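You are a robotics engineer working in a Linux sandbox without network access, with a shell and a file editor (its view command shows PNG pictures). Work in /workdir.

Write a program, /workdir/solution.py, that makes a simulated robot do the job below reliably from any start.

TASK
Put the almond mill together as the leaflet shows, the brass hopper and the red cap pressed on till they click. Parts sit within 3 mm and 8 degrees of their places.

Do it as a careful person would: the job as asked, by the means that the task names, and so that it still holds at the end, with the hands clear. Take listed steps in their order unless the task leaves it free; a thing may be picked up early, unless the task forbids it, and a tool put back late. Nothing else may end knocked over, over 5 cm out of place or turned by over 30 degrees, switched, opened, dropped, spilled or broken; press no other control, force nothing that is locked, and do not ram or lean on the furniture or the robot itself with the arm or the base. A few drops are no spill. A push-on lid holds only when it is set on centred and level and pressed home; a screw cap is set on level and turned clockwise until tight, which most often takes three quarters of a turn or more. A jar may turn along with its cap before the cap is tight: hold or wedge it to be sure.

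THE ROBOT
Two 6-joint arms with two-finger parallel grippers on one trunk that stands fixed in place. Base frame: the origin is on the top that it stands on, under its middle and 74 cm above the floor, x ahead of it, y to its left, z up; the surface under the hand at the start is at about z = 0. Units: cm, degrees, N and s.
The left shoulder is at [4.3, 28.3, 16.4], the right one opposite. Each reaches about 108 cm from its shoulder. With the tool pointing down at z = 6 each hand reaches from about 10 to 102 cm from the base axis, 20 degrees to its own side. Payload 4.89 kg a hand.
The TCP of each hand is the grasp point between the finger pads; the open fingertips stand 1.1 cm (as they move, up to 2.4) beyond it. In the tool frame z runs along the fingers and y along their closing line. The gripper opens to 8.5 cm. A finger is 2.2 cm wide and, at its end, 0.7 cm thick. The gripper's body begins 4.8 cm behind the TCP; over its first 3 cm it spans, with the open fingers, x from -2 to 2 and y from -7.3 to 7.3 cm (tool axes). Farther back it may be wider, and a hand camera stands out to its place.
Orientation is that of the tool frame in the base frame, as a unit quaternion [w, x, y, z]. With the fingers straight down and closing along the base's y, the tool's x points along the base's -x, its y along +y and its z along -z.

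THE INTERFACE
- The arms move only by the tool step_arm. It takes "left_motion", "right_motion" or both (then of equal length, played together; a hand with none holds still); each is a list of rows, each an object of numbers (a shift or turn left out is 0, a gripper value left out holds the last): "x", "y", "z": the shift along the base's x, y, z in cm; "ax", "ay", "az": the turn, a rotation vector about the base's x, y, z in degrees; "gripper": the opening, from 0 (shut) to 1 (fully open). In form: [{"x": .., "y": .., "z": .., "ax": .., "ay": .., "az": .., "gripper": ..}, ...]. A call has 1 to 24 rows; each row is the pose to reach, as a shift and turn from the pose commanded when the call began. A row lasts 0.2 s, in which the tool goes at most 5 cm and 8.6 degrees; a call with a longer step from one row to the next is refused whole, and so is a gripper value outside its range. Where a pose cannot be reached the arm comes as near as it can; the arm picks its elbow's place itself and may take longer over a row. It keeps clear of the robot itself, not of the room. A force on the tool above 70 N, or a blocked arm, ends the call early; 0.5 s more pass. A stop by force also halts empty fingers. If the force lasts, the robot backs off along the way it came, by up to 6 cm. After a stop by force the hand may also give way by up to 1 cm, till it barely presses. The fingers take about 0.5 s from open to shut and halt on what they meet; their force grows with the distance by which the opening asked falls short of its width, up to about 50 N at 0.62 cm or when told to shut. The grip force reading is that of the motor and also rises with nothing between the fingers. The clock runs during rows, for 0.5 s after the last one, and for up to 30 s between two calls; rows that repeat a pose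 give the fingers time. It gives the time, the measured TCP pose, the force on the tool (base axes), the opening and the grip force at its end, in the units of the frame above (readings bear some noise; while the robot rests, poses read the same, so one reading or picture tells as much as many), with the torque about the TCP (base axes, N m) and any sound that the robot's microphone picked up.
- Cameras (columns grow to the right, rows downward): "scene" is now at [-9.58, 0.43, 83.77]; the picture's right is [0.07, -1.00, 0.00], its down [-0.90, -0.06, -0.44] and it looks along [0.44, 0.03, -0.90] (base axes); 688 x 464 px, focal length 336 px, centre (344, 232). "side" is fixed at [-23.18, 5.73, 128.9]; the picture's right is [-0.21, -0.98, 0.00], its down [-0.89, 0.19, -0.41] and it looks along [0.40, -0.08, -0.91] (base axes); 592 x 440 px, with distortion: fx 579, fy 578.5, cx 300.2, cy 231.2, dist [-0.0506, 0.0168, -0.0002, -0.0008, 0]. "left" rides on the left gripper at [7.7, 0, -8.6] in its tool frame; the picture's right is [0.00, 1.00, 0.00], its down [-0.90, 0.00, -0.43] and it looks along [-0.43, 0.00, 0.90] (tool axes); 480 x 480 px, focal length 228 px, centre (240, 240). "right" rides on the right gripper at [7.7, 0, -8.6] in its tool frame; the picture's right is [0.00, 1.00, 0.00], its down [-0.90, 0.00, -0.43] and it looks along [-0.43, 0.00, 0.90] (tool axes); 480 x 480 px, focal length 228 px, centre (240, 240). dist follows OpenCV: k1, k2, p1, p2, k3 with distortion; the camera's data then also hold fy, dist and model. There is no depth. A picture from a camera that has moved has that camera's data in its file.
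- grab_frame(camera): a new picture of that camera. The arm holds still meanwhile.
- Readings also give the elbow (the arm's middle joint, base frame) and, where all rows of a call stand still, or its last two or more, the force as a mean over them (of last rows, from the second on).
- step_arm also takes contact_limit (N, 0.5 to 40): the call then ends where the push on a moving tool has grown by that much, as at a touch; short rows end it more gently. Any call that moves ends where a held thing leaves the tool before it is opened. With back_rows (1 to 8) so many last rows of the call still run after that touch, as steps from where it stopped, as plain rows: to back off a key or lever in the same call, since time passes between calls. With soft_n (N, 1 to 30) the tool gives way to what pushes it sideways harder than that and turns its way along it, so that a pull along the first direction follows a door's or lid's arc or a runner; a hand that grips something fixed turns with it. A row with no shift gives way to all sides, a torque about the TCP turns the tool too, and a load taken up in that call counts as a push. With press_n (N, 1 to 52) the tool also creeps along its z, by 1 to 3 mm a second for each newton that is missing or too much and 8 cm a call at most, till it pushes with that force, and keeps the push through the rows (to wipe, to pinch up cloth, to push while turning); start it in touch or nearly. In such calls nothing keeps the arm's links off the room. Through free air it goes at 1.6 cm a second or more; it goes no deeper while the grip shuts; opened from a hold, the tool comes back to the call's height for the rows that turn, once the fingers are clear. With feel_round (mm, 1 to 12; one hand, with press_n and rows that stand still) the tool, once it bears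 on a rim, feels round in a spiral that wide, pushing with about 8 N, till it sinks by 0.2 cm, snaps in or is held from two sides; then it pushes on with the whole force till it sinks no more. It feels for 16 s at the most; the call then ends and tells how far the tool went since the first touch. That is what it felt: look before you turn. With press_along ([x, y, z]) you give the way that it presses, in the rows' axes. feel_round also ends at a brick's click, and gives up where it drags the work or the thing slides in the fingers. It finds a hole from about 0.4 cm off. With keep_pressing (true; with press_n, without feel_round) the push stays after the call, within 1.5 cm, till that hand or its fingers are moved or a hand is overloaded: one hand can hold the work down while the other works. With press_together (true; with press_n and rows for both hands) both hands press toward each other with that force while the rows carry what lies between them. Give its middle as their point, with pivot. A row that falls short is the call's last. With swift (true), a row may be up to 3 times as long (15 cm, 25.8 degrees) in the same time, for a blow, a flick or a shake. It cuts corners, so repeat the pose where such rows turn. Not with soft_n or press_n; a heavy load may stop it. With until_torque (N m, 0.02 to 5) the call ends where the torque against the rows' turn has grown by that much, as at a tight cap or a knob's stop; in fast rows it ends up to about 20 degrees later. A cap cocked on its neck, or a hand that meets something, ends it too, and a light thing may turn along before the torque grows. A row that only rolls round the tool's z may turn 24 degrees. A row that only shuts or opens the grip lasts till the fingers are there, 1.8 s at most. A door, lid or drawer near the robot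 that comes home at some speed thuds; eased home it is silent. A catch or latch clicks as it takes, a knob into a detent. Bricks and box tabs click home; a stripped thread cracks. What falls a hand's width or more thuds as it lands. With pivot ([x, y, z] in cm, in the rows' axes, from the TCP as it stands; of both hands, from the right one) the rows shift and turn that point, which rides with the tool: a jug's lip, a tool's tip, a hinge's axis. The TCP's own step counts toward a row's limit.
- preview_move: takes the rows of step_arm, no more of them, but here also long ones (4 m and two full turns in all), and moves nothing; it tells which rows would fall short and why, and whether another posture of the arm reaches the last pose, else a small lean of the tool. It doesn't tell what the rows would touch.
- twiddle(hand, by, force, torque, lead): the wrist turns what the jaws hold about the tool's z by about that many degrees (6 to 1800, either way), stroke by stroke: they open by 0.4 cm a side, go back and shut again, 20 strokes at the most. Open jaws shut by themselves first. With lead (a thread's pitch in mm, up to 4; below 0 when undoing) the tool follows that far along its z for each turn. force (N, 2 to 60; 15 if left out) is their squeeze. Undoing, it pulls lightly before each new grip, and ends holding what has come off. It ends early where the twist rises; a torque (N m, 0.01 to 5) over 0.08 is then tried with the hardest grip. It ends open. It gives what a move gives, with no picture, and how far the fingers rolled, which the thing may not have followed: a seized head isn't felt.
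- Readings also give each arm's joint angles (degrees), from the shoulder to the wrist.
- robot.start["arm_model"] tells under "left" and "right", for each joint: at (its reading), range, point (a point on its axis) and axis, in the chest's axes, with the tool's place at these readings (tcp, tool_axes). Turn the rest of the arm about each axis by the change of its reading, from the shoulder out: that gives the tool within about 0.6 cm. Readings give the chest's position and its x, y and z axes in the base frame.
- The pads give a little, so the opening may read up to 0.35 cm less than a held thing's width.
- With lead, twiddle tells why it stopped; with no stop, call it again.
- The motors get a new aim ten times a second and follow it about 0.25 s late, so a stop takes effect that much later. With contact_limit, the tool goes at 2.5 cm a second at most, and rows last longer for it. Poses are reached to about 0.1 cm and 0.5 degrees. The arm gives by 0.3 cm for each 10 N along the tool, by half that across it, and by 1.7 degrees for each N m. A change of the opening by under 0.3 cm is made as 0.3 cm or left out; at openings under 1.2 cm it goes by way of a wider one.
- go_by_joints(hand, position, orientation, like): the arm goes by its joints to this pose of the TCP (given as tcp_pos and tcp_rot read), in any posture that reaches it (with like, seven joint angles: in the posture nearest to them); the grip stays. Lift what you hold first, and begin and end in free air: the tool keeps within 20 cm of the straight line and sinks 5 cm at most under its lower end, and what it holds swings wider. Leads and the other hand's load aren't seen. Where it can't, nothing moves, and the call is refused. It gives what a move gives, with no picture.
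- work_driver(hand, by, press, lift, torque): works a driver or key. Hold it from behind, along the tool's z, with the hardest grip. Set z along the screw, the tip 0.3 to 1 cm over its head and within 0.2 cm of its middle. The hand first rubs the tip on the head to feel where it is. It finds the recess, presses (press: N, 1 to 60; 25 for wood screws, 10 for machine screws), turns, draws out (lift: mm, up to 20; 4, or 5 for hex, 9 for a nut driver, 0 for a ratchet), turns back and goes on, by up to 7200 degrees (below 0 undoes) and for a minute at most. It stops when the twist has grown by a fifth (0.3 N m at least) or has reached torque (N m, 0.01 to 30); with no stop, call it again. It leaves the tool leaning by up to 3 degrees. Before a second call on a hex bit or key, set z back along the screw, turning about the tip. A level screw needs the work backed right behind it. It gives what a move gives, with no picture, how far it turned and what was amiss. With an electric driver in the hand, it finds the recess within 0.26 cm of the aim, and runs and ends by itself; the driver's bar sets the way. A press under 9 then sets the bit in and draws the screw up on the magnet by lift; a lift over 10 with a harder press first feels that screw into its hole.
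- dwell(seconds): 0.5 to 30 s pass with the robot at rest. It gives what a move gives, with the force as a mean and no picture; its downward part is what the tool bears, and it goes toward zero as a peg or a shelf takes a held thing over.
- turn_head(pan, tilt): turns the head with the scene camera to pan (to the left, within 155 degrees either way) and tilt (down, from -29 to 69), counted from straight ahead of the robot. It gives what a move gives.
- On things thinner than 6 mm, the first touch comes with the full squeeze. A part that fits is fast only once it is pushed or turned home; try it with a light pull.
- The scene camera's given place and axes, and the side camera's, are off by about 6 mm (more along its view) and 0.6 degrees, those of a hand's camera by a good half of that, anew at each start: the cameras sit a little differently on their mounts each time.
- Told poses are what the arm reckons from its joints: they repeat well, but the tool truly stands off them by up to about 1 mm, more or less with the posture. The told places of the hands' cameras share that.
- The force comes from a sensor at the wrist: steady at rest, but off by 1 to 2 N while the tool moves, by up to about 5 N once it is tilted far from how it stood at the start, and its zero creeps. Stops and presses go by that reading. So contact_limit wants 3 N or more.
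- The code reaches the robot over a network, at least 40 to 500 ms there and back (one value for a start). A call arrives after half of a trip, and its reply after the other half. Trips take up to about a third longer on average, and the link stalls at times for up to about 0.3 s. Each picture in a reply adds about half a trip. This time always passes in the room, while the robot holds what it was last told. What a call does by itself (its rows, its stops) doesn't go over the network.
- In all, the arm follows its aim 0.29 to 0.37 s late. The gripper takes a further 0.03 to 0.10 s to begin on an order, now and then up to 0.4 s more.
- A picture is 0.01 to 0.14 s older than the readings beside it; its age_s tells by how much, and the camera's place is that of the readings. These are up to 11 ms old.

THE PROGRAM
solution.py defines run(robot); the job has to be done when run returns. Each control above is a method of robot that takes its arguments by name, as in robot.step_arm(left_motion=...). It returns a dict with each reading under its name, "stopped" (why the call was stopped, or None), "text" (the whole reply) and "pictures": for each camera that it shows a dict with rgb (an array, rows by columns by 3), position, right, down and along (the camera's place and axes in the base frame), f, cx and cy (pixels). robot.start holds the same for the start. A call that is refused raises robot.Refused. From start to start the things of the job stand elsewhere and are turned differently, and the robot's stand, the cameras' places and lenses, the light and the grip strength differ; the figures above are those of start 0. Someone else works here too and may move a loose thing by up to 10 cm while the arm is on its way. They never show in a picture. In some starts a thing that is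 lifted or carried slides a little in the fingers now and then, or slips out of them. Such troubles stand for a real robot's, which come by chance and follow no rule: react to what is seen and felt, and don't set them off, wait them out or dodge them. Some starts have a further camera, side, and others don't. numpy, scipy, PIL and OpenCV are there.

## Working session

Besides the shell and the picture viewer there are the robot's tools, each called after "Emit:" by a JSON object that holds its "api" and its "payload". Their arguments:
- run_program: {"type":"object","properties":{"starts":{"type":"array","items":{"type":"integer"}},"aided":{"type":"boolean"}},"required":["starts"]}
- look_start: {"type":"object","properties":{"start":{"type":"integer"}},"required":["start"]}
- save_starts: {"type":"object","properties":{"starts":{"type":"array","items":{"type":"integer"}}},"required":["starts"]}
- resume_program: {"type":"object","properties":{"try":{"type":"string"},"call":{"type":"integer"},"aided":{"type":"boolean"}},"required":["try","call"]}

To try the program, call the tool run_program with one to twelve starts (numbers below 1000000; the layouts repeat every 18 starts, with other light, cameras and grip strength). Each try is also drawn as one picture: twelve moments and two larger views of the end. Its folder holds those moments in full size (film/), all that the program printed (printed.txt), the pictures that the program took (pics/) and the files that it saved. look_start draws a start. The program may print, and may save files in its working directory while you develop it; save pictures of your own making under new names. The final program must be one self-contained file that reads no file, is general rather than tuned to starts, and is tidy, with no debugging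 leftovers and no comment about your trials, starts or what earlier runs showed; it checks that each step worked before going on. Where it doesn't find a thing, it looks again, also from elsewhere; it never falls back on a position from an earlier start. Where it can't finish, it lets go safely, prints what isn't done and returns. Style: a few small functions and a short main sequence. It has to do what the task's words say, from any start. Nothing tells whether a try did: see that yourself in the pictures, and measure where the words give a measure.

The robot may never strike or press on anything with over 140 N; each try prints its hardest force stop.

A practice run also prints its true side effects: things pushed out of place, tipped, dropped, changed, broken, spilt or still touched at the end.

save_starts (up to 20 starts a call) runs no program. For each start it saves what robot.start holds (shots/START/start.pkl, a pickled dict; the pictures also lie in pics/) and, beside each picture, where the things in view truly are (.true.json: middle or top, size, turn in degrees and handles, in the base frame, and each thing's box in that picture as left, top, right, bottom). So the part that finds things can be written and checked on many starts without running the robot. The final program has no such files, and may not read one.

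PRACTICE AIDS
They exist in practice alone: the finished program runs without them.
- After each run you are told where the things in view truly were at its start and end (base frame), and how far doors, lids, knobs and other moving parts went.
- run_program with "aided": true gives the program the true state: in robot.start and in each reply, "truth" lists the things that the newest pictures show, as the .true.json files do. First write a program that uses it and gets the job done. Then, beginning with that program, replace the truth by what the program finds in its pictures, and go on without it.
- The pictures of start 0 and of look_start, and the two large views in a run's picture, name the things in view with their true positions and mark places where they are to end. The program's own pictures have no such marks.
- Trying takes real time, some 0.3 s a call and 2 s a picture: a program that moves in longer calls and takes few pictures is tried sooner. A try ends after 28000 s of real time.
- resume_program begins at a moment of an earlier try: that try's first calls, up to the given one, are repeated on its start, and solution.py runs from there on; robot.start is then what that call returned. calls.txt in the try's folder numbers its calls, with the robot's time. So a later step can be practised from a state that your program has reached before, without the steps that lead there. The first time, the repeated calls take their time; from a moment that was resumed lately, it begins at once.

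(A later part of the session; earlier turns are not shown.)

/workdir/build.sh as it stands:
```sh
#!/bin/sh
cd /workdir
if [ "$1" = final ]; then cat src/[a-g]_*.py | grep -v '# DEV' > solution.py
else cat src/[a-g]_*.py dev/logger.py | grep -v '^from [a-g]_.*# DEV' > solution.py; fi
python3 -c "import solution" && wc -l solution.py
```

```bash
cd /workdir; cat src/f_bench.py
```

```text
from e_hand import *  # DEV


# ---------------------------------------------------------------- the bench

class Bench:
    """The two hands, where everything was last seen, and which shapes are on the mill."""

    def __init__(self, robot):
        self.hands = [Hand(robot, side) for side in ("right", "left")]
        self.hand = self.hands[0]
        self.poses, self.hints, self.walls = {}, {}, np.array([64, 59])
        self.mill, self.clicked, self.may_lie = [FOOT], set(), {CAP, GRIP}

    def others(self, *shapes):
        return [(shape, pose) for shape, pose in self.poses.items() if shape not in shapes]

    def tilts(self, shape):
        """The range of tilts at which the shape may be found; the ring is the same either way up."""
        return 0, 24 if shape not in self.may_lie else 90 if shape is RING else 180

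    def gaps(self, centres, radii=0.0, ignored=()):
        """How far each ball is from the walls, the table and anything on it."""
        gaps = np.minimum(centres[:, 2], (self.walls - centres[:, :2]).min(1))
        for shape, pose in self.others(*ignored):
            local = apply(inverse(pose), centres)
            near = np.maximum(local - shape.high, shape.low - local).max(1) < radii + 2.6
            if near.any():
                gaps[near] = np.minimum(gaps[near], -shape.depth(local[near]))
        return gaps - radii

    def gap(self, centres, radii=0.0, ignored=()):
        return self.gaps(centres, radii, ignored).min()

    def room(self, tool, width, ignored=()):
        """How far the working arm keeps from the bench's things and from the resting hand."""
        if self.hand.cramp(tool).any():
            return -1
        centres, radii = self.hand.balls(tool, width)
        high = centres[:, 2] + radii > self.hand.rest[2, 3] - 5
        beside = self.hand.sign * (centres[:, 1] + self.hand.rest[1, 3]) - radii - 9
        return beside[high].min(initial=self.gap(centres, radii, ignored))

    def bears(self, shape, pose):
        """Whether the shape could stay at this pose: sunk into nothing, and held up on all sides or on the mill."""
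        points, body = apply(pose, shape.points), apply(pose, shape.body)
        borne = points[self.gaps(points, 0, [shape]) < 0.6, :2] - body[:, :2].mean(0)
        on_mill = pose[2, 3] > 5 and np.linalg.norm((pose - self.poses[FOOT])[:2, 3]) < 2
        return self.gap(body, 0, [shape]) > -0.45 and (on_mill or (borne @ Solid.NORMALS.T).max(0, initial=-9).min() > -0.5)

    def rested(self, shape, pose, fall=0.5):
        """The pose moved up or down to where the shape rests on something."""
        points = apply(pose, shape.points)
        touching = min(0, self.gap(points + 0.5 * UP, ignored=[shape])) - 0.01
        drops = (drop for drop in np.arange(-0.5, fall, 0.03) if self.gap(points - drop * UP, 0, [shape]) < touching)
        return raised(pose, 0.025 - next(drops, 0.025))

    def use(self, hand):
        """Work with this hand from now on, the other one resting."""
        if hand is not self.hand:
            self.travel(self.hand.rest)
            self.hand = hand

    def travel(self, goal, opening=None):
        """Up, across at the lowest height that is clear, and down."""
        hand = self.hand

        def clear(tool):
            load = self.gap(apply(tool @ hand.hold, hand.part.shape.points)) if hand.part else np.inf
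            return min(load, *(self.room(tool, width) for width in {hand.width, opening or hand.width})) > 1.8

        for height in np.arange(min(hand.aim[2, 3], goal[2, 3], 40), 42, 1.5):
            start, end = (raised(pose, max(0, height - pose[2, 3])) for pose in (hand.aim, goal))
            if all(map(clear, tool_steps(start, end, 1.5, 8))):
                break
        if distance(hand.aim, start) > 0.1:
            hand.move(start)
        hand.move(end, opening)
        if distance(end, goal) > 0.1:
            hand.move(goal, stride=2)


# ---------------------------------------------------------------- finding things

SURVEY = (42, 34), (30, 36), (30, 14), (42, 12)
WIDER_SURVEY = (53, 16), (53, 40), (26, 42), (22, 6)
BENCH_SPOTS = list(itertools.product(range(11, 60, 6), range(-51, 52, 6)))


def survey(bench, hand, stops=SURVEY):
    """Pictures of this hand's half of the bench from above."""
    bench.use(hand)
    views = []
    for x, y in stops:
        bench.travel(tool_pose([x, y * hand.sign, 30]), OPEN)
        views.append(hand.view())
    return views


def look_at(bench, shape, pose, yaws=(0, 0)):
    """Two close pictures of the shape, from either side."""
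    points, hand, views = apply(pose, shape.points), bench.hand, []
    top = np.r_[apply(pose, shape.middle)[:2], points[:, 2].max()]
    side = 1 if hand.aim[1, 3] > top[1] else -1
    for yaw, x, y in zip(yaws, (7.5, 2), (5.5 * side, -5.5 * side)):
        tool = shift(*top) @ turn(z=yaw) @ tool_pose([x, y, 5 + 0.5 * shape.size])
        tool[:2, 3] = np.minimum(tool[:2, 3], bench.walls - [10, 16])
        tool[:3, 3] += hand.cramp(raised(tool, -8))
        while bench.room(tool, OPEN) < 2.5 and tool[2, 3] < 36:
            tool = raised(tool, 1.5)
        bench.travel(tool, OPEN)
        views.append(hand.view())
    return views


def find_fixture(bench, shape, views, rotations, xs, ys):
    rough = search(shape, views, [], rotations, list(itertools.product(xs, ys)), 2, 4, [0])
    bench.poses[shape] = best_fit(shape, rough[:8], views, prior=stiffness(2, 2, 0.01, 0.02, 0.02, 5))


def set_up(bench):
    """Calibrate both cameras on the foot and the boards, and find the leaflet, the walls behind it and the parts."""
    overview, yaws = [], np.array([turn(z=yaw) for yaw in range(-30, 31, 3)])
    for hand in bench.hands:
        hand.move(tool_pose([*hand.pose[:2, 3], 34]))
        hand.move(hand.rest)
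    for hand, board in zip(bench.hands, (CRANK_BOARD, PARTS_BOARD)):
        views = survey(bench, hand)
        overview += views
        find_fixture(bench, board, views, yaws, range(18, 47, 4), hand.sign * np.arange(6, 43, 4))
        find_fixture(bench, FOOT, views, orientations(FOOT, (0, 0)), range(16, 53, 4), range(-24, 25, 4))
        views += look_at(bench, FOOT, bench.poses[FOOT], (0, -75 * hand.sign))
        bench.poses.update(calibrate(hand, views, {shape: bench.poses[shape] for shape in (FOOT, board)}))
        note("fixtures", bench, views)  # DEV
    find_fixture(bench, LEAFLET, overview, yaws @ turn(y=-60), range(44, 73, 4), range(-24, 25, 4))
    bench.walls = np.maximum(bench.poses[LEAFLET][:2, 3] + [13.5, 68], [0, 59])
    bench.poses[SPINDLE] = bench.poses[PARTS_BOARD] @ shift(6, -5.5, 1.2)
    take_stock(bench, overview)


def take_stock(bench, views):
    """Check the loose parts against survey pictures and search these for the missing ones."""
    loose = [shape for shape in (HOPPER, LID, HOUSING, RING, GRIP, CAP, SPINDLE, CRANK, CUP) if shape not in bench.mill]
    for shape in set(loose) & set(bench.poses):
        pose, others = bench.poses[shape], bench.others(shape)
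        seeing = [view for view in views if view.sees(apply(pose, shape.body), others).mean() > 0.8]
        pose = fit(shape, pose, seeing, others, LEVEL, (2.5, 1.5, 1))
        if len(seeing) > 1 and not shows(shape, pose, seeing, others, 0.85):
            del bench.poses[shape]
    for shape in (shape for shape in loose if shape not in bench.poses):
        others = bench.others()
        rough = search(shape, views, others, orientations(shape, bench.tilts(shape), 150), BENCH_SPOTS)
        fits = [fit(shape, pose, views, others, reaches=(2.5, 1.5, 1)) for pose in rough[:10]]
        fits = [pose for pose in fits if bench.bears(shape, pose)]
        fits.sort(key=lambda pose: (not shows(shape, pose, views, others), -support(shape, pose, views, others)))
        bench.hints[shape] = [pose for index, pose in enumerate(fits)
                              if all(distance(pose, better) > 4 for better in fits[:index])][:3]
        if fits and shows(shape, fits[0], views, others):
            bench.poses[shape] = bench.hints[shape].pop(0)
    note("stock", bench, views)  # DEV


def settle(bench, shape, pose, views):
    """Refit the pose so that the shape rests on what is under it: level, unless the pictures say otherwise."""
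    others, flip = bench.others(shape), turn(x=180 * (tilt_of(pose) > 90))
    level = levelled(pose @ shift(*shape.middle) @ flip) @ flip @ shift(*-shape.middle)
    level = fit(shape, bench.rested(shape, level), views, others, stiffness(1, 1, 0.02, 0.1, 0.1, 10), (1.5, 1))
    leaning = fit(shape, bench.rested(shape, pose), views, others, stiffness(1, 1, 0.03, 9, 9, 10), (1.5, 1))
    is_level = evidence(shape, level, views, others) > 0.92 * evidence(shape, leaning, views, others)
    return level if is_level and tilt_of(leaning @ flip) < 2 + 100 / shape.size ** 2 else leaning


def recognise(bench, shape, guess, views):
    """The shape's pose near the guess, or None if the close pictures don't show it there."""
    others, low = bench.others(shape), apply(guess, shape.points)[:, 2].min()
    fits, (_, steepest) = [], bench.tilts(shape)
    for tilts in [(0, 24)] + [(36, steepest)] * (steepest > 24):
        rough = search(shape, views, [], orientations(shape, tilts), [apply(guess, shape.middle)[:2]],
                       2.5, 2, np.arange(max(low - 2, 0), max(low, 0) + 2, 0.4))
        fits += [fit(shape, pose, views, others) for pose in rough + [guess]]
    pose = max(fits, key=lambda pose: evidence(shape, pose, views, others) * (1.08 if tilt_of(pose) < 30 else 1))
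    if shows(shape, pose, views, others) and bench.bears(shape, pose):
        return settle(bench, shape, pose, views)
    note("not recognised", bench, views, shape, pose)  # DEV
    return None


def guesses(bench, shape):
    """Places where the shape may be; the bench is surveyed anew, more and more widely, as they run out."""
    surveys = list(itertools.product((SURVEY, WIDER_SURVEY), sorted(bench.hands, key=lambda h: h is not bench.hand)))
    while True:
        if shape in bench.poses:
            yield bench.poses[shape]
            del bench.poses[shape]
        else:
            yield from bench.hints.pop(shape, [])
        if not surveys:
            return
        stops, hand = surveys.pop(0)
        take_stock(bench, survey(bench, hand, stops))


def locate(bench, shape):
    """Find the shape, with the hand on its side of the mill. Gives the close pictures."""
    for guess in guesses(bench, shape):
        if bench.hand.sign * (guess[1, 3] - bench.poses[FOOT][1, 3]) < -5:
            bench.use(bench.hands[bench.hand is bench.hands[0]])
        views = look_at(bench, shape, guess)
        pose = recognise(bench, shape, guess, views)
        if pose is not None:
            bench.poses[shape] = pose
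            note("located", bench, views, shape, pose)  # DEV
            return views
    raise Trouble("it is nowhere to be seen")


def track_mill(bench, views, *shapes):
    """Bring the mill's pose up to date as a whole, then that of these of its parts within their play."""
    foot = bench.poses[FOOT]
    whole = Group([(shape, inverse(foot) @ bench.poses[shape]) for shape in bench.mill])
    moved = fit(whole, foot, views, prior=stiffness(0.5, 0.5, 0.1, 0.02, 0.02, 3))
    if support(whole, moved, views) < 0.35:
        spots = [foot[:2, 3] + offset for offset in itertools.product(range(-12, 13, 4), repeat=2)]
        rough = search(FOOT, views, [], orientations(FOOT, (0, 0)), spots, 2, 4, [0])[:8]
        turned = [pose @ turn(z=90 * round((yaw_of(foot) - yaw_of(pose)) / 90)) for pose in rough]
        moved = best_fit(whole, turned + [foot], views, prior=LEVEL)
        note("mill searched", bench, views, FOOT, moved)  # DEV
    for shape, pose in whole.members:
        bench.poses[shape] = moved @ pose
    for shape in shapes:
        bench.poses[shape] = fit(shape, bench.poses[shape], views, bench.others(shape),
                                 stiffness(0.1, 0.1, 0.05, 0.4, 0.4, 4), (2.5, 1.5, 1))
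        note(f"tracked {support(whole, moved, views):.2f}", bench, views, shape, bench.poses[shape])  # DEV


def track_held(hand, view):
    """Bring the held part's pose in the fingers up to date."""
    shape, views = hand.part.shape, [view.in_tool_frame()]
    firm = stiffness(0.15, 0.15, 0.04, 0.7, 3, 3)
    steady = fit(shape, hand.hold, views, prior=firm)
    slid = best_fit(shape, [shift(x, 0, z) @ hand.hold for x in (-0.4, 0, 0.4) for z in (-0.4, 0, 0.4, 0.8)], views,
                    prior=stiffness(0.3, 0.15, 0.3, 1, 8, 4))
    before = hand.hold  # DEV
    hand.hold = slid if evidence(shape, slid, views) > 1.15 * evidence(shape, steady, views) + 2 else steady
    note("held", hand, views, shape, hand.hold, before, steady, slid)  # DEV
```

```bash
cd /workdir; cat src/g_job.py; cat dev/logger.py; cat dev/ed.py; cat dev/dv.py
```

```text
from f_bench import *  # DEV


# ---------------------------------------------------------------- picking up

def backed_off(tool, length):
    """The tool drawn upward, along its pads."""
    return shift(*length * unit(UP - tool[2, 1] * tool[:3, 1])) @ tool


def grasps(hand, part, pose):
    """Tool poses and openings that would grip the part at this pose, the most like a grip from above first."""
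    found = []
    for side, lean in itertools.product(range(0, 360, part.faces), range(-170, 181, 10)):
        tool = pose @ tool_pose([0, 0, part.waist], side + 90, lean)
        cost = hand.strain(tool) + abs(lean) / 8
        if cost < np.inf:
            for (rank, bite), aside, spare in itertools.product(enumerate(part.bites), (0, -0.35, 0.35), (2.4, 1.4, 0.7)):
                found.append((cost + 0.5 * rank + abs(aside) + 1 / spare, part.width + spare,
                              tool @ shift(aside, 0, bite - tip_reach(part.width))))
    return [grasp[1:] for grasp in sorted(found, key=lambda grasp: grasp[0])]


def choose_grasp(bench, part):
    out_of_reach = set()
    for opening, tool in grasps(bench.hand, part, bench.poses[part.shape]):
        axes = tool[:3, :3].tobytes()
        if (axes not in out_of_reach and bench.room(tool, part.width + 0.4) > 0.07
                and all(bench.room(backed_off(tool, length), opening + 0.3) > 0.1 for length in range(5))
                and all(bench.room(raised(backed_off(tool, 4), rise), opening) > 0.1 for rise in range(2, 19, 2))):
            if bench.hand.reaches(backed_off(tool, 5), backed_off(tool, -0.5)):
                return opening, tool
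            out_of_reach.add(axes)
    raise Trouble("there is no room to grip it")


def pick(bench, part, views):
    """Grip the part and lift it clear."""
    hand, shape = bench.hand, part.shape
    opening, tool = choose_grasp(bench, part)
    grasp = inverse(bench.poses[shape]) @ tool
    bench.travel(backed_off(tool, shape.high[2] - part.waist + 3), opening)
    views = views + [hand.view()]
    pose = settle(bench, shape, bench.poses[shape], views)
    note("pregrasp", bench, views[-1:], shape, pose, grasp, opening)  # DEV
    if not shows(shape, pose, views[-1:], bench.others(shape)):
        raise Trouble("it is no longer there")
    if not hand.feel(pose @ grasp, 6) and distance(hand.aim, pose @ grasp) > 0.3:
        raise Trouble("the fingers met something")
    hand.grip(0)
    note("gripped", hand)  # DEV
    if not -0.45 < hand.width - part.width < 0.3:
        raise Trouble("the fingers did not close on it")
    hand.part, hand.hold = part, inverse(hand.aim) @ pose
    del bench.poses[shape]
    hand.move(raised(hand.aim, 3), stride=1)


def put_down(bench):
    """Set the held part on a free, flat spot, as nearly upright as the hand can turn it."""
    hand, part = bench.hand, bench.hand.part
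    options, spots = [], free_spots(bench)
    for yaw, pitch in itertools.product(range(-90, 91, 45), range(-56, 57, 2)):
        tool = tool_pose([0, 0, 0], yaw, pitch)
        tilt = tilt_of(tool @ hand.hold)
        if tilt < 8 or 70 < tilt < 110 or tilt > 172:
            options.append((tilt / 10 + abs(wrap(tilt, 90)) / 3 + hand.strain(tool), tool))
    for _, tool in sorted(options, key=lambda option: option[0]):
        for spot in spots:
            points = apply(tool @ hand.hold, part.shape.points)
            goal = shift(*spot - np.r_[points.mean(0)[:2], points[:, 2].min()]) @ tool
            if (all(bench.room(raised(goal, rise), part.width + 1.5) > 0 for rise in (0.5, 2, 4, 7, 10, 13))
                    and hand.reaches(goal)):
                bench.travel(raised(goal, 2.5))
                hand.feel(raised(goal, -0.2), stride=0.25)
                note("put down", hand)  # DEV
                return let_go(bench)
    raise Trouble("there is no room to set it down")


def free_spots(bench):
    """Flat spots of the table or a board with room round them, the best first."""
    patch = np.array(list(itertools.product(np.arange(-3, 3.1, 0.5), np.arange(-3, 3.1, 0.5), [0.5])))
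    things = np.vstack([apply(pose, shape.points) for shape, pose in bench.others(*BOARDS)])
    spots = np.array(list(itertools.product(range(22, 47, 2), bench.hand.sign * np.arange(0, 39, 2), (0, 1))))

    def cost(spot):
        spread = np.linalg.norm((things - spot)[:, :2], axis=1).min()
        cramp = np.linalg.norm(bench.hand.cramp(tool_pose(spot - 25 * UP)))
        return np.linalg.norm(spot - bench.hand.aim[:3, 3]) / 10 - min(spread, 9) + cramp

    return sorted((spot for spot in spots if np.abs(bench.gaps(patch + spot, 0.5)).max() < 0.1), key=cost)[:20]


def let_go(bench):
    """Open the fingers a little and draw them up, clear of the part."""
    hand, part = bench.hand, bench.hand.part
    bench.poses[part.shape], hand.part = hand.aim @ hand.hold, None
    hand.grip(part.width + 1.2)
    hand.move(backed_off(hand.aim, part.shape.high[2] - part.waist + 3.5), stride=1.2)


# ---------------------------------------------------------------- putting together

def seats(bench, part):
    """The poses at which the part fits on its base."""
    seat = bench.poses[part.base] @ part.seat
    return [(seat if part.base is CRANK else levelled(seat)) @ turn(z=yaw) for yaw in range(0, 360, part.key)]


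def is_seated(bench, part):
    pose = bench.poses[part.shape]
    misses = [step_between(seat, pose) for seat in seats(bench, part)]
    miss = min(misses, key=lambda step: abs(step[5]))
    note("seated?", part, miss)  # DEV
    return (np.linalg.norm(miss[:3]) < 0.3 and np.linalg.norm(miss[3:5]) < 8
            and (abs(miss[5]) < 8 or not part.shape.period))


def choose_seat(bench):
    """Which of the held part's seats the hand serves best."""
    hand, part = bench.hand, bench.hand.part
    options = []
    for index, seat in enumerate(seats(bench, part)):
        tool = seat @ inverse(hand.hold)
        pointing = wrap(yaw_of(seat) + 90, part.shape.period) if part.shape in (HOUSING, CRANK) else 0
        options.append((hand.strain(tool) + abs(pointing) / 20, index, tool))
    for cost, index, tool in sorted(options):
        if cost < np.inf and bench.room(raised(tool, 0.3), part.width + 1.2) > 0.05 and hand.reaches(tool):
            return index
    return None


def insert(bench, index):
    """Carry the held part over its seat, measure both there, and lower it into place."""
    hand, part = bench.hand, bench.hand.part

    def tool(rise):
        return raised(seats(bench, part)[index], rise) @ inverse(hand.hold)

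    top = max(apply(bench.poses[shape], shape.points)[:, 2].max() for shape in bench.mill)
    hover = tool(top + 2.5 - seats(bench, part)[index][2, 3])
    bench.travel(shift(*-6 * unit(hover[:3, 0] * [1, 1, 0])) @ hover)
    views = [hand.view()]
    track_held(hand, views[0])
    views[0] = views[0].past(part.shape, hand.hold)
    track_mill(bench, views)
    hand.move(tool(top + 2.5 - seats(bench, part)[index][2, 3]), stride=2)
    views.append(hand.view())
    track_held(hand, views[1])
    views[1] = views[1].past(part.shape, hand.hold)
    track_mill(bench, views, part.base)
    for x, y in ((0, 0), (0.08, 0), (-0.08, 0), (0, 0.08), (0, -0.08), (0.16, 0), (-0.16, 0)):
        hand.move(tool(part.entry + 0.4) @ shift(x, y), stride=1)
        hand.feel(tool(0.05 if part.shape is GRIP else -0.2) @ shift(x, y), 4, 0.25)
        short = hand.aim[2, 3] - tool(0)[2, 3]
        note(f"lowered {x} {y} short {short:.2f}", hand)  # DEV
        if short < 0.45:
            break
    else:
        raise Trouble("it does not go in")
    if part.clicks:
        for force in (15, 30, 50):
            hand.play([hand.aim] * 10, press_n=force)
            note(f"pressed {force} short {hand.aim[2, 3] - tool(0)[2, 3]:.2f}", hand)  # DEV
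            if "click" in hand.text:
                bench.clicked.add(part)
                break
    let_go(bench)


def assemble(bench, part):
    for _ in range(6):
        try:
            views = locate(bench, part.shape)
            if distance(bench.poses[part.shape], seats(bench, part)[0]) < 3:
                track_mill(bench, views)
                if is_seated(bench, part):
                    bench.mill.append(part.shape)
                    return True
                return False
            pick(bench, part, views)
            index = choose_seat(bench) if tilt_of(FINGERS_DOWN @ bench.hand.hold) < {GRIP: 15, SPINDLE: 56}.get(part.shape, 35) else None
            if index is None:
                put_down(bench)
            else:
                insert(bench, index)
        except Trouble as trouble:
            print(f"{part.name}: {trouble}")
            hand = bench.hand
            if hand.part:
                hand.move(raised(hand.aim, part.entry + 1), stride=1)
                put_down(bench)
            elif isinstance(trouble, Slipped):
                bench.poses[part.shape] = bench.rested(part.shape, hand.aim @ hand.hold, 40)
                bench.may_lie.add(part.shape)
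            else:
                hand.grip(max(hand.width, part.width) + 0.7)
                hand.move(backed_off(hand.aim, 4), stride=1)
    return False


def run(robot):
    bench = Bench(robot)
    set_up(bench)
    for part in PARTS:
        if not assemble(bench, part):
            print("not done:", part.name)
            break
    bench.travel(bench.hand.rest)

# ---- practice logging
import pickle, time, sys, traceback
np.set_printoptions(precision=2,suppress=True,linewidth=200)
LOG=[]; NOTES=[]; LINES=[]; TRUTH={}; SPY=[]
NAMES={FOOT:'mill foot',PARTS_BOARD:'mill parts board',CRANK_BOARD:'crank board',LEAFLET:'mill leaflet',**{p.shape:p.name for p in PARTS}}
_print=print
def say(*a): LINES.append(f'[{SPY[0].n} {SPY[0].last["clock"]:.0f}s] '+' '.join(map(str,a)))
def print(*a): say('PRINT',*a); _print(*a)
class Spy:
    def __init__(s,robot):
        s._r=robot; s.start=robot.start; s.Refused=robot.Refused; s.last=robot.start; s.n=0; s.t0=time.time(); s.busy=0
        LOG.append(dict(tag='start',start=robot.start)); SPY.append(s); TRUTH.update({t['name']:t for t in robot.start.get('truth') or []})
    def __getattr__(s,name):
        f=getattr(s._r,name)
        def call(**k):
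            t=time.time(); r=f(**k); s.n+=1; s.busy+=time.time()-t
            if name=='grab_frame':
                c=k['camera']; fr=sys._getframe(3)
                LOG.append(dict(tag=fr.f_code.co_name,side=c,pic=dict(r['pictures'][c]),w=s.last.get(c+'_grip_width'),truth=r.get('truth'),call=s.n))
                TRUTH.update({t['name']:t for t in r.get('truth') or []})
            elif name=='preview_move':
                if 'short' in r['text']: say('preview',r['text'][:150])
            elif 'clock' in r:
                s.last=r
                extra={a:b for a,b in r.items() if a not in s.start and not a.startswith(('stop','rows')) and 'joints allow' not in a}; sd='left' if 'left_motion' in k else 'right'; extra['at']=r[sd+'_tcp_pos']
                if any('sound' in a or 'hear' in a for a in extra) or 'click' in r['text'] or 'thud' in r['text'] or (r['stopped'] and 'as was asked' not in r['stopped']): say('EVENT',(r['stopped'] or '')[:70],str(extra)[:200])
            return r
        return call
_view=Hand.view
def view(s): v=_view(s); v.i=len(LOG)-1; return v
Hand.view=view
def err(shape,pose):
    t=TRUTH.get(NAMES[shape]); m=apply(pose,shape.middle)
    if not t: return f'at {m} tilt {tilt_of(pose):.0f} yaw {yaw_of(pose):.0f}'
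    return f'at {m.round(1)} err {m-t["centre"]} tilt {tilt_of(pose):.0f}/{t["tilt"]}'+(f' dyaw {wrap(yaw_of(pose)-t["yaw"],shape.period):.0f}' if shape.period else '')
def note(what,a,*r):
    if what=='fixtures':
        say(what,a.hand.side,step_between(a.hand.told_mount,a.hand.mount),[f'{support(s,p,r[0]):.2f}' for s,p in a.poses.items()],err(FOOT,a.poses[FOOT]))
        NOTES.append((what,[v.i for v in r[0]],{NAMES[s]:p for s,p in a.poses.items()},None))
    elif what=='stock':
        say(what,'walls',a.walls,f'{support(LEAFLET,a.poses[LEAFLET],r[0]):.2f}',*[f'{p.name.split()[-1]} '+('MISSING' if p.shape not in a.poses else f'{support(p.shape,a.poses[p.shape],r[0],a.others(p.shape)):.2f}'+(' WRONG' if p.name in TRUTH and np.linalg.norm(apply(a.poses[p.shape],p.shape.middle)-TRUTH[p.name]['centre'])>1 else '')) for p in PARTS if p.shape not in a.mill])
        NOTES.append((what,[v.i for v in r[0]],{NAMES[s]:p for s,p in a.poses.items()},None))
    elif what=='held':
        V,sh,p,b,st,sl=r
        say(what,NAMES[sh],f'v{V[0].i} sup {support(sh,p,V):.2f} ev {evidence(sh,st,V):.0f}/{evidence(sh,sl,V):.0f} change',step_between(b,p),err(sh,a.aim@p).split(']',1)[1])
        NOTES.append((what,[v.i for v in V],{NAMES[sh]:p},NAMES[sh],b))
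    elif isinstance(a,Bench):
        V,sh,p=r[:3]
        say(what,NAMES[sh],f'v{V[-1].i} sup {support(sh,p,V,a.others(sh)):.2f}',err(sh,p),*([f'lean {tilt_of(r[3]@FINGERS_DOWN):.0f} yaw {yaw_of(a.hand.aim@FINGERS_DOWN):.0f} tcp',r[3][:3,3],f'open {r[4]:.1f}'] if r[3:] else []))
        NOTES.append((what,[v.i for v in V],{**{NAMES[s]:q for s,q in a.poses.items()},NAMES[sh]:p},NAMES[sh]))
    elif isinstance(a,Hand): say(what,f'w {a.width} F',a.force,'touch' if a.stopped else '')
    else: say(what,getattr(a,'name',a),*r)
    if isinstance(a,Bench): LOG[0]['mounts']={h.side:h.mount for h in a.hands}
_run=run
def run(robot):
    robot=Spy(robot)
    try: _run(robot)
    except Exception: print(traceback.format_exc()[-900:])
    finally:
        for l in LOG[1:]: l['pic']['rgb']=cv2.imencode('.png',np.ascontiguousarray(l['pic']['rgb']))[1].tobytes()
        LOG[0]['notes']=NOTES; pickle.dump(LOG,open('log.pkl','wb')); say(f'real {time.time()-robot.t0:.0f} in calls {robot.busy:.0f}'); open('notes.txt','w').write('\n'.join(LINES)+'\n')
class F:
    def __init__(s,n):
        import glob
        s.p=n if '/' in n else glob.glob(f'/workdir/src/{n}_*.py')[0]; s.s=open(s.p).read()
    def rep(s,a,b):
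        assert s.s.count(a)==1,(s.s.count(a),a); s.s=s.s.replace(a,b); open(s.p,'w').write(s.s); return s
    def span(s,a,b,new):
        assert s.s.count(a)==1,(s.s.count(a),a)
        i=s.s.index(a); j=s.s.index(b,i+1) if b else len(s.s); s.s=s.s[:i]+new+s.s[j:]; open(s.p,'w').write(s.s); return s
from lm import *
import sys,time; sys.path.insert(0,'../src')
from c_vision import *
np.set_printoptions(precision=2,suppress=True,linewidth=170)
class H: pass
def tool_of(p,R):
    T=np.eye(4);T[:3,:3]=R;T[:3,3]=p; return T
def load(path):
    L=pickle.load(open(path,'rb')); hands={}
    for s in ('left','right'):
        h=hands[s]=H(); h.mount_error=np.eye(4); M=[]
        for l in L:
            if l['side']==s:
                p=l['pic']; M.append(inverse(tool_of(l['p'],l['R']))@tool_of(p['position'],np.c_[p['right'],p['down'],p['along']]))
        h.told_mount=np.median(M,0)
    def V(i):
        h=hands[L[i]['side']]; h.width=L[i]['w']; v=View(L[i]['pic'],h); v.i=i; return v
    return L,hands,V
def overlay(v,items,size=380,others=(),crop=None,text='',g=.75,full=False):
    px=np.vstack([v.project(apply(p,s.points)) for s,p in items]); c=(px.min(0)+px.max(0))/2; r=crop or max(np.ptp(px,axis=0))/2+7
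    if full: c,r=np.array([239.5,239.5]),240
    k=size/(2*r); M=np.array([[k,0,size/2-k*c[0]],[0,k,size/2-k*c[1]]])
    im=gam(cv2.warpAffine(v.rgb,M,(size,size),flags=cv2.INTER_CUBIC),g).copy()
    for s,p in items:
        e=v.edges_of(s,p,others)
        if len(e[0]):
            q=v.match(p,e,1.)[2]
            for u,w in zip(v.project(apply(p,e[0]))@M[:,:2].T+M[:,2],q): cv2.circle(im,(round(u[0]),round(u[1])),1 if size>250 and not full else 0,(0,255,0) if w>.35 else (255,0,255),-1)
    return lab(im,f'{getattr(v,"i","")} {text}')
SH={'mill foot':FOOT,'catch cup':CUP,'burr housing':HOUSING,'ring burr':RING,'burr spindle':SPINDLE,'hopper':HOPPER,'hopper lid':LID,'mill crank':CRANK,'spindle cap':CAP,'wooden grip':GRIP,'mill parts board':PARTS_BOARD,'crank board':CRANK_BOARD}
def true_pose(t):
    s=SH[t['name']]
    if 'board' in t['name']: return shift(*t['centre'][:2])@turn(z=t['yaw']+90)
    return shift(*t['centre'])@turn(z=t['yaw'])@shift(*-s.middle)
def tr(l,n): return [t for t in l['truth'] if t['name']==n][0]
from e_hand import *
import glob
class Run:
    def __init__(s,key):
        s.path=sorted(glob.glob(f'/workdir/runs/*{key}/log.pkl' if isinstance(key,str) else f'/workdir/runs/*_start{key}/log.pkl'))[-1]
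        s.L=pickle.load(open(s.path,'rb')); s.start=s.L[0]['start']; s.hands={k:Hand(s,k) for k in('left','right')}; s.T={}
        for l in s.L[:0:-1]: s.T.update({t['name']:t for t in l['truth'] or []})
    def V(s,i):
        l=s.L[i]; h=s.hands.get(l['side']); p=dict(l['pic']); p['rgb']=cv2.imdecode(np.frombuffer(p['rgb'],np.uint8),1)
        if h: h.width=l['w']
        v=View(p,h); v.i=i; return v
    def ids(s,side=None,*tags): return [i for i,l in enumerate(s.L) if i and side in(None,l['side']) and (not tags or l['tag'] in tags)]
def bundle(hand,views,bodies,reaches=(6,4,2.5,1.5,1,1),extra=None):
    """bodies: list of [shape,pose,prior]"""
    starts=[b[1] for b in bodies]; n=6+6*len(bodies)
    for reach in reaches:
        E=[[v.edges_of(b[0],b[1]) for b in bodies] for v in views]
        for it in range(3):
            M=np.zeros((n,n)); r=np.zeros(n); mount=hand.told_mount@hand.mount_error
            M[:6,:6]=stiffness([.5]*3+[.5]*3); r[:6]=M[:6,:6]@step_between(mount,hand.told_mount)
            for k,b in enumerate(bodies):
                sl=slice(6+6*k,12+6*k); M[sl,sl]+=b[2]; r[sl]+=b[2]@step_between(b[1],starts[k])
                for v,e in zip(views,E):
                    H,g=v.equations(b[1],e[k],reach,v.eye); J=np.zeros((6,n)); J[:,:6]=-np.kron(np.eye(2),v.tool[:3,:3])
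                    A=np.eye(6); A[:3,3:]=np.radians(np.cross(np.eye(3),v.eye-b[1][:3,3])).T; J[:,sl]=A
                    M+=J.T@H@J; r+=J.T@g
            x=np.linalg.solve(M,r); hand.mount_error=inverse(hand.told_mount)@nudged(mount,x[:6])
            for k,b in enumerate(bodies): b[1]=nudged(b[1],x[6+6*k:12+6*k])
            for v in views: v.place(hand.mount_error)
    return np.sqrt(np.diag(np.linalg.inv(M)))[:6]
```

```bash
cd /workdir; ./build.sh
```

```text
1225 solution.py
```

Emit:
{"api": "run_program", "payload": {"starts": [10,7,108,1000], "aided": true}}

```text
start 10: the program ran to its end; ended at 1032 s after 445 calls; force stops 0; side effects: none; picture: runs/012_start10/film.png
truly, at the start (base frame, cm): mill foot middle [41.5, 0.2, 1.4], turned -178.0 degrees; catch cup middle [42.7, 31.4, 3.8], turned -152.0 degrees; burr housing middle [26.6, 23.6, 2.3], turned -165.0 degrees; ring burr middle [35.0, 12.9, 2.1], turned -54.0 degrees; burr spindle middle [41.5, 19.2, 6.6], turned -79.0 degrees; hopper lid middle [37.0, -28.2, 2.0], turned -173.0 degrees; mill crank middle [48.7, -27.7, 2.1], turned 167.0 degrees; wooden grip middle [35.7, -14.9, 2.8], turned -92.0 degrees; hopper middle [44.7, -19.0, 4.1], turned 31.0 degrees; spindle cap middle [37.6, -10.5, 1.8], turned 15.0 degrees; mill leaflet middle [61.8, 1.0, 13.3], turned -89.0 degrees; crank board middle [37.0, -21.5, 1.0], turned -90.0 degrees; mill parts board middle [34.5, 23.4, 1.2], turned -79.0 degrees; napkin middle [38.6, -53.8, 3.2], its own corners [[39.8, -46.5, 0.0], [44.9, -54.2, 0.4], [37.7, -61.8, 0.1], [34.3, -54.5, 3.5]], 19% lying open
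truly, at the end (base frame, cm): mill foot middle [41.5, 0.2, 1.4], turned -178.0 degrees; catch cup middle [41.4, 0.2, 4.0], turned -178.0 degrees; burr housing middle [49.8, 7.4, 1.3], turned -83.0 degrees; ring burr middle [35.0, 12.9, 2.1], turned -54.0 degrees; burr spindle middle [41.5, 19.2, 6.6], turned -79.0 degrees; hopper lid middle [37.0, -28.2, 2.0], turned -173.0 degrees; mill crank middle [48.7, -27.7, 2.1], turned 167.0 degrees; wooden grip middle [35.7, -14.9, 2.8], turned -92.0 degrees; hopper middle [44.7, -19.0, 4.1], turned 31.0 degrees; spindle cap middle [37.6, -10.5, 1.8], turned 15.0 degrees; napkin middle [38.6, -53.8, 3.2], its own corners [[39.8, -46.5, 0.0], [44.9, -54.2, 0.4], [37.7, -61.8, 0.1], [34.3, -54.5, 3.5]], 19% lying open; mill parts board middle [34.5, 23.4, 1.2], turned -79.0 degrees; crank board middle [37.0, -21.5, 1.0], turned -90.0 degrees
catch cup: it slipped out of the fingers
burr housing: it slipped out of the fingers
burr housing: it is nowhere to be seen
burr housing: it is nowhere to be seen
burr housing: it is nowhere to be seen
burr housing: it is nowhere to be seen
burr housing: it is nowhere to be seen
not done: burr housing

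start 7: the program ran to its end; ended at 236 s after 127 calls; force stops 0; side effects: none; picture: runs/012_start7/film.png
truly, at the start (base frame, cm): mill foot middle [30.1, -3.5, 1.4], turned -100.0 degrees; catch cup middle [22.1, 20.8, 3.8], turned -23.0 degrees; burr housing middle [21.8, 30.6, 2.1], turned -47.0 degrees; ring burr middle [30.1, 15.9, 2.1], turned 74.0 degrees; burr spindle middle [38.0, 13.0, 6.6], turned -90.0 degrees; hopper lid middle [37.0, -35.8, 2.0], turned 16.0 degrees; mill crank middle [26.0, -30.1, 2.8], turned -90.0 degrees; wooden grip middle [40.9, -29.1, 2.8], turned -169.0 degrees; hopper middle [26.8, -19.0, 4.1], turned -83.0 degrees; spindle cap middle [27.3, -37.2, 1.8], turned 59.0 degrees; mill leaflet middle [55.5, -8.6, 13.3], turned -90.0 degrees; mill parts board middle [32.0, 18.5, 1.2], turned -90.0 degrees; crank board middle [32.0, -26.5, 1.0], turned -90.0 degrees
truly, at the end (base frame, cm): mill foot middle [30.1, -3.5, 1.4], turned -100.0 degrees; catch cup middle [30.2, -3.5, 4.0], turned -10.0 degrees; burr housing middle [30.1, -3.5, 7.2], turned -100.0 degrees; ring burr middle [30.1, -3.5, 8.3], turned 80.0 degrees; burr spindle middle [30.1, -3.5, 11.4], turned -98.0 degrees; hopper lid middle [37.0, -35.8, 2.0], turned 16.0 degrees; mill crank middle [26.0, -30.1, 2.8], turned -90.0 degrees; wooden grip middle [40.9, -29.1, 2.8], turned -169.0 degrees; hopper middle [26.8, -19.0, 4.1], turned -83.0 degrees; spindle cap middle [27.3, -37.2, 1.8], turned 59.0 degrees; napkin middle [33.6, -58.8, 3.2], its own corners [[34.8, -51.5, 0.0], [39.9, -59.2, 0.4], [32.7, -66.8, 0.1], [29.3, -59.5, 3.5]], 19% lying open; crank board middle [32.0, -26.5, 1.0], turned -90.0 degrees; mill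 parts board middle [32.0, 18.4, 1.2], turned -90.0 degrees; mill leaflet middle [55.5, -8.6, 13.3], turned -90.0 degrees
not done: burr spindle

start 108: the program ran to its end; ended at 220 s after 127 calls; force stops 0; side effects: none; picture: runs/012_start108/film.png
truly, at the start (base frame, cm): mill foot middle [26.8, 6.3, 1.4], turned -173.0 degrees; catch cup middle [29.0, 24.7, 3.8], turned 66.0 degrees; burr housing middle [19.1, 19.9, 2.2], turned -30.0 degrees; ring burr middle [42.4, 27.7, 2.1], turned 43.0 degrees; burr spindle middle [37.3, 24.8, 6.6], turned -87.0 degrees; hopper lid middle [26.2, -9.9, 2.0], turned -169.0 degrees; mill crank middle [21.0, -28.4, 2.4], turned 159.0 degrees; wooden grip middle [25.7, -18.8, 2.8], turned 175.0 degrees; hopper middle [39.4, -9.3, 4.1], turned 144.0 degrees; spindle cap middle [22.1, -22.7, 1.8], turned -98.0 degrees; mill leaflet middle [57.6, 5.3, 13.3], turned -89.0 degrees; crank board middle [31.6, -18.7, 1.0], turned -89.0 degrees; mill parts board middle [31.0, 30.0, 1.2], turned -87.0 degrees; napkin middle [33.6, -48.8, 3.2], its own corners [[34.8, -41.5, 0.0], [39.9, -49.2, 0.4], [32.7, -56.8, 0.1], [29.3, -49.5, 3.5]], 19% lying open
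truly, at the end (base frame, cm): mill foot middle [26.8, 6.3, 1.4], turned -173.0 degrees; catch cup middle [26.7, 6.3, 4.0], turned 97.0 degrees; burr housing middle [26.7, 6.3, 7.2], turned -83.0 degrees; ring burr middle [26.7, 6.2, 8.3], turned 38.0 degrees; burr spindle middle [26.7, 6.3, 11.4], turned -86.0 degrees; hopper lid middle [26.2, -9.9, 2.0], turned -169.0 degrees; mill crank middle [21.0, -28.4, 2.4], turned 159.0 degrees; wooden grip middle [25.7, -18.8, 2.8], turned 175.0 degrees; hopper middle [39.4, -9.3, 4.1], turned 144.0 degrees; spindle cap middle [22.1, -22.7, 1.8], turned -98.0 degrees; napkin middle [33.6, -48.8, 3.2], its own corners [[34.8, -41.5, 0.0], [39.9, -49.2, 0.4], [32.7, -56.8, 0.1], [29.3, -49.5, 3.5]], 19% lying open; mill parts board middle [31.0, 30.0, 1.2], turned -87.0 degrees; crank board middle [31.6, -18.7, 1.0], turned -89.0 degrees
not done: burr spindle

start 1000: the program ran to its end; ended at 247 s after 129 calls; force stops 0; side effects: none; picture: runs/012_start1000/film.png
truly, at the start (base frame, cm): mill foot middle [41.5, 0.2, 1.4], turned -178.0 degrees; catch cup middle [42.7, 31.4, 3.8], turned -152.0 degrees; burr housing middle [26.6, 23.6, 2.3], turned -165.0 degrees; ring burr middle [35.0, 12.9, 2.1], turned -54.0 degrees; burr spindle middle [41.5, 19.2, 6.6], turned -79.0 degrees; hopper lid middle [37.0, -28.2, 2.0], turned -173.0 degrees; mill crank middle [48.7, -27.7, 2.1], turned 167.0 degrees; wooden grip middle [35.7, -14.9, 2.8], turned -92.0 degrees; hopper middle [44.7, -19.0, 4.1], turned 31.0 degrees; spindle cap middle [37.6, -10.5, 1.8], turned 15.0 degrees; mill leaflet middle [61.8, 1.0, 13.3], turned -89.0 degrees; napkin middle [38.6, -53.8, 3.2], its own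 corners [[39.8, -46.5, 0.0], [44.9, -54.2, 0.4], [37.7, -61.8, 0.1], [34.3, -54.5, 3.5]], 19% lying open; crank board middle [37.0, -21.5, 1.0], turned -90.0 degrees; mill parts board middle [34.5, 23.4, 1.2], turned -79.0 degrees
truly, at the end (base frame, cm): mill foot middle [41.5, 0.2, 1.4], turned -178.0 degrees; catch cup middle [41.5, 0.1, 4.0], turned -178.0 degrees; burr housing middle [41.4, 0.1, 7.2], turned -88.0 degrees; ring burr middle [41.4, 0.1, 8.3], turned -28.0 degrees; burr spindle middle [41.4, 0.1, 11.4], turned -73.0 degrees; hopper lid middle [37.0, -28.2, 2.0], turned -173.0 degrees; mill crank middle [48.7, -27.7, 2.1], turned 167.0 degrees; wooden grip middle [35.7, -14.9, 2.8], turned -92.0 degrees; hopper middle [44.7, -19.0, 4.1], turned 31.0 degrees; spindle cap middle [37.6, -10.5, 1.8], turned 15.0 degrees; napkin middle [38.6, -53.8, 3.2], its own corners [[39.8, -46.5, 0.0], [44.9, -54.2, 0.4], [37.7, -61.8, 0.1], [34.3, -54.5, 3.5]], 19% lying open; mill parts board middle [34.5, 23.4, 1.2], turned -79.0 degrees; crank board middle [37.0, -21.5, 1.0], turned -90.0 degrees
not done: burr spindle
```

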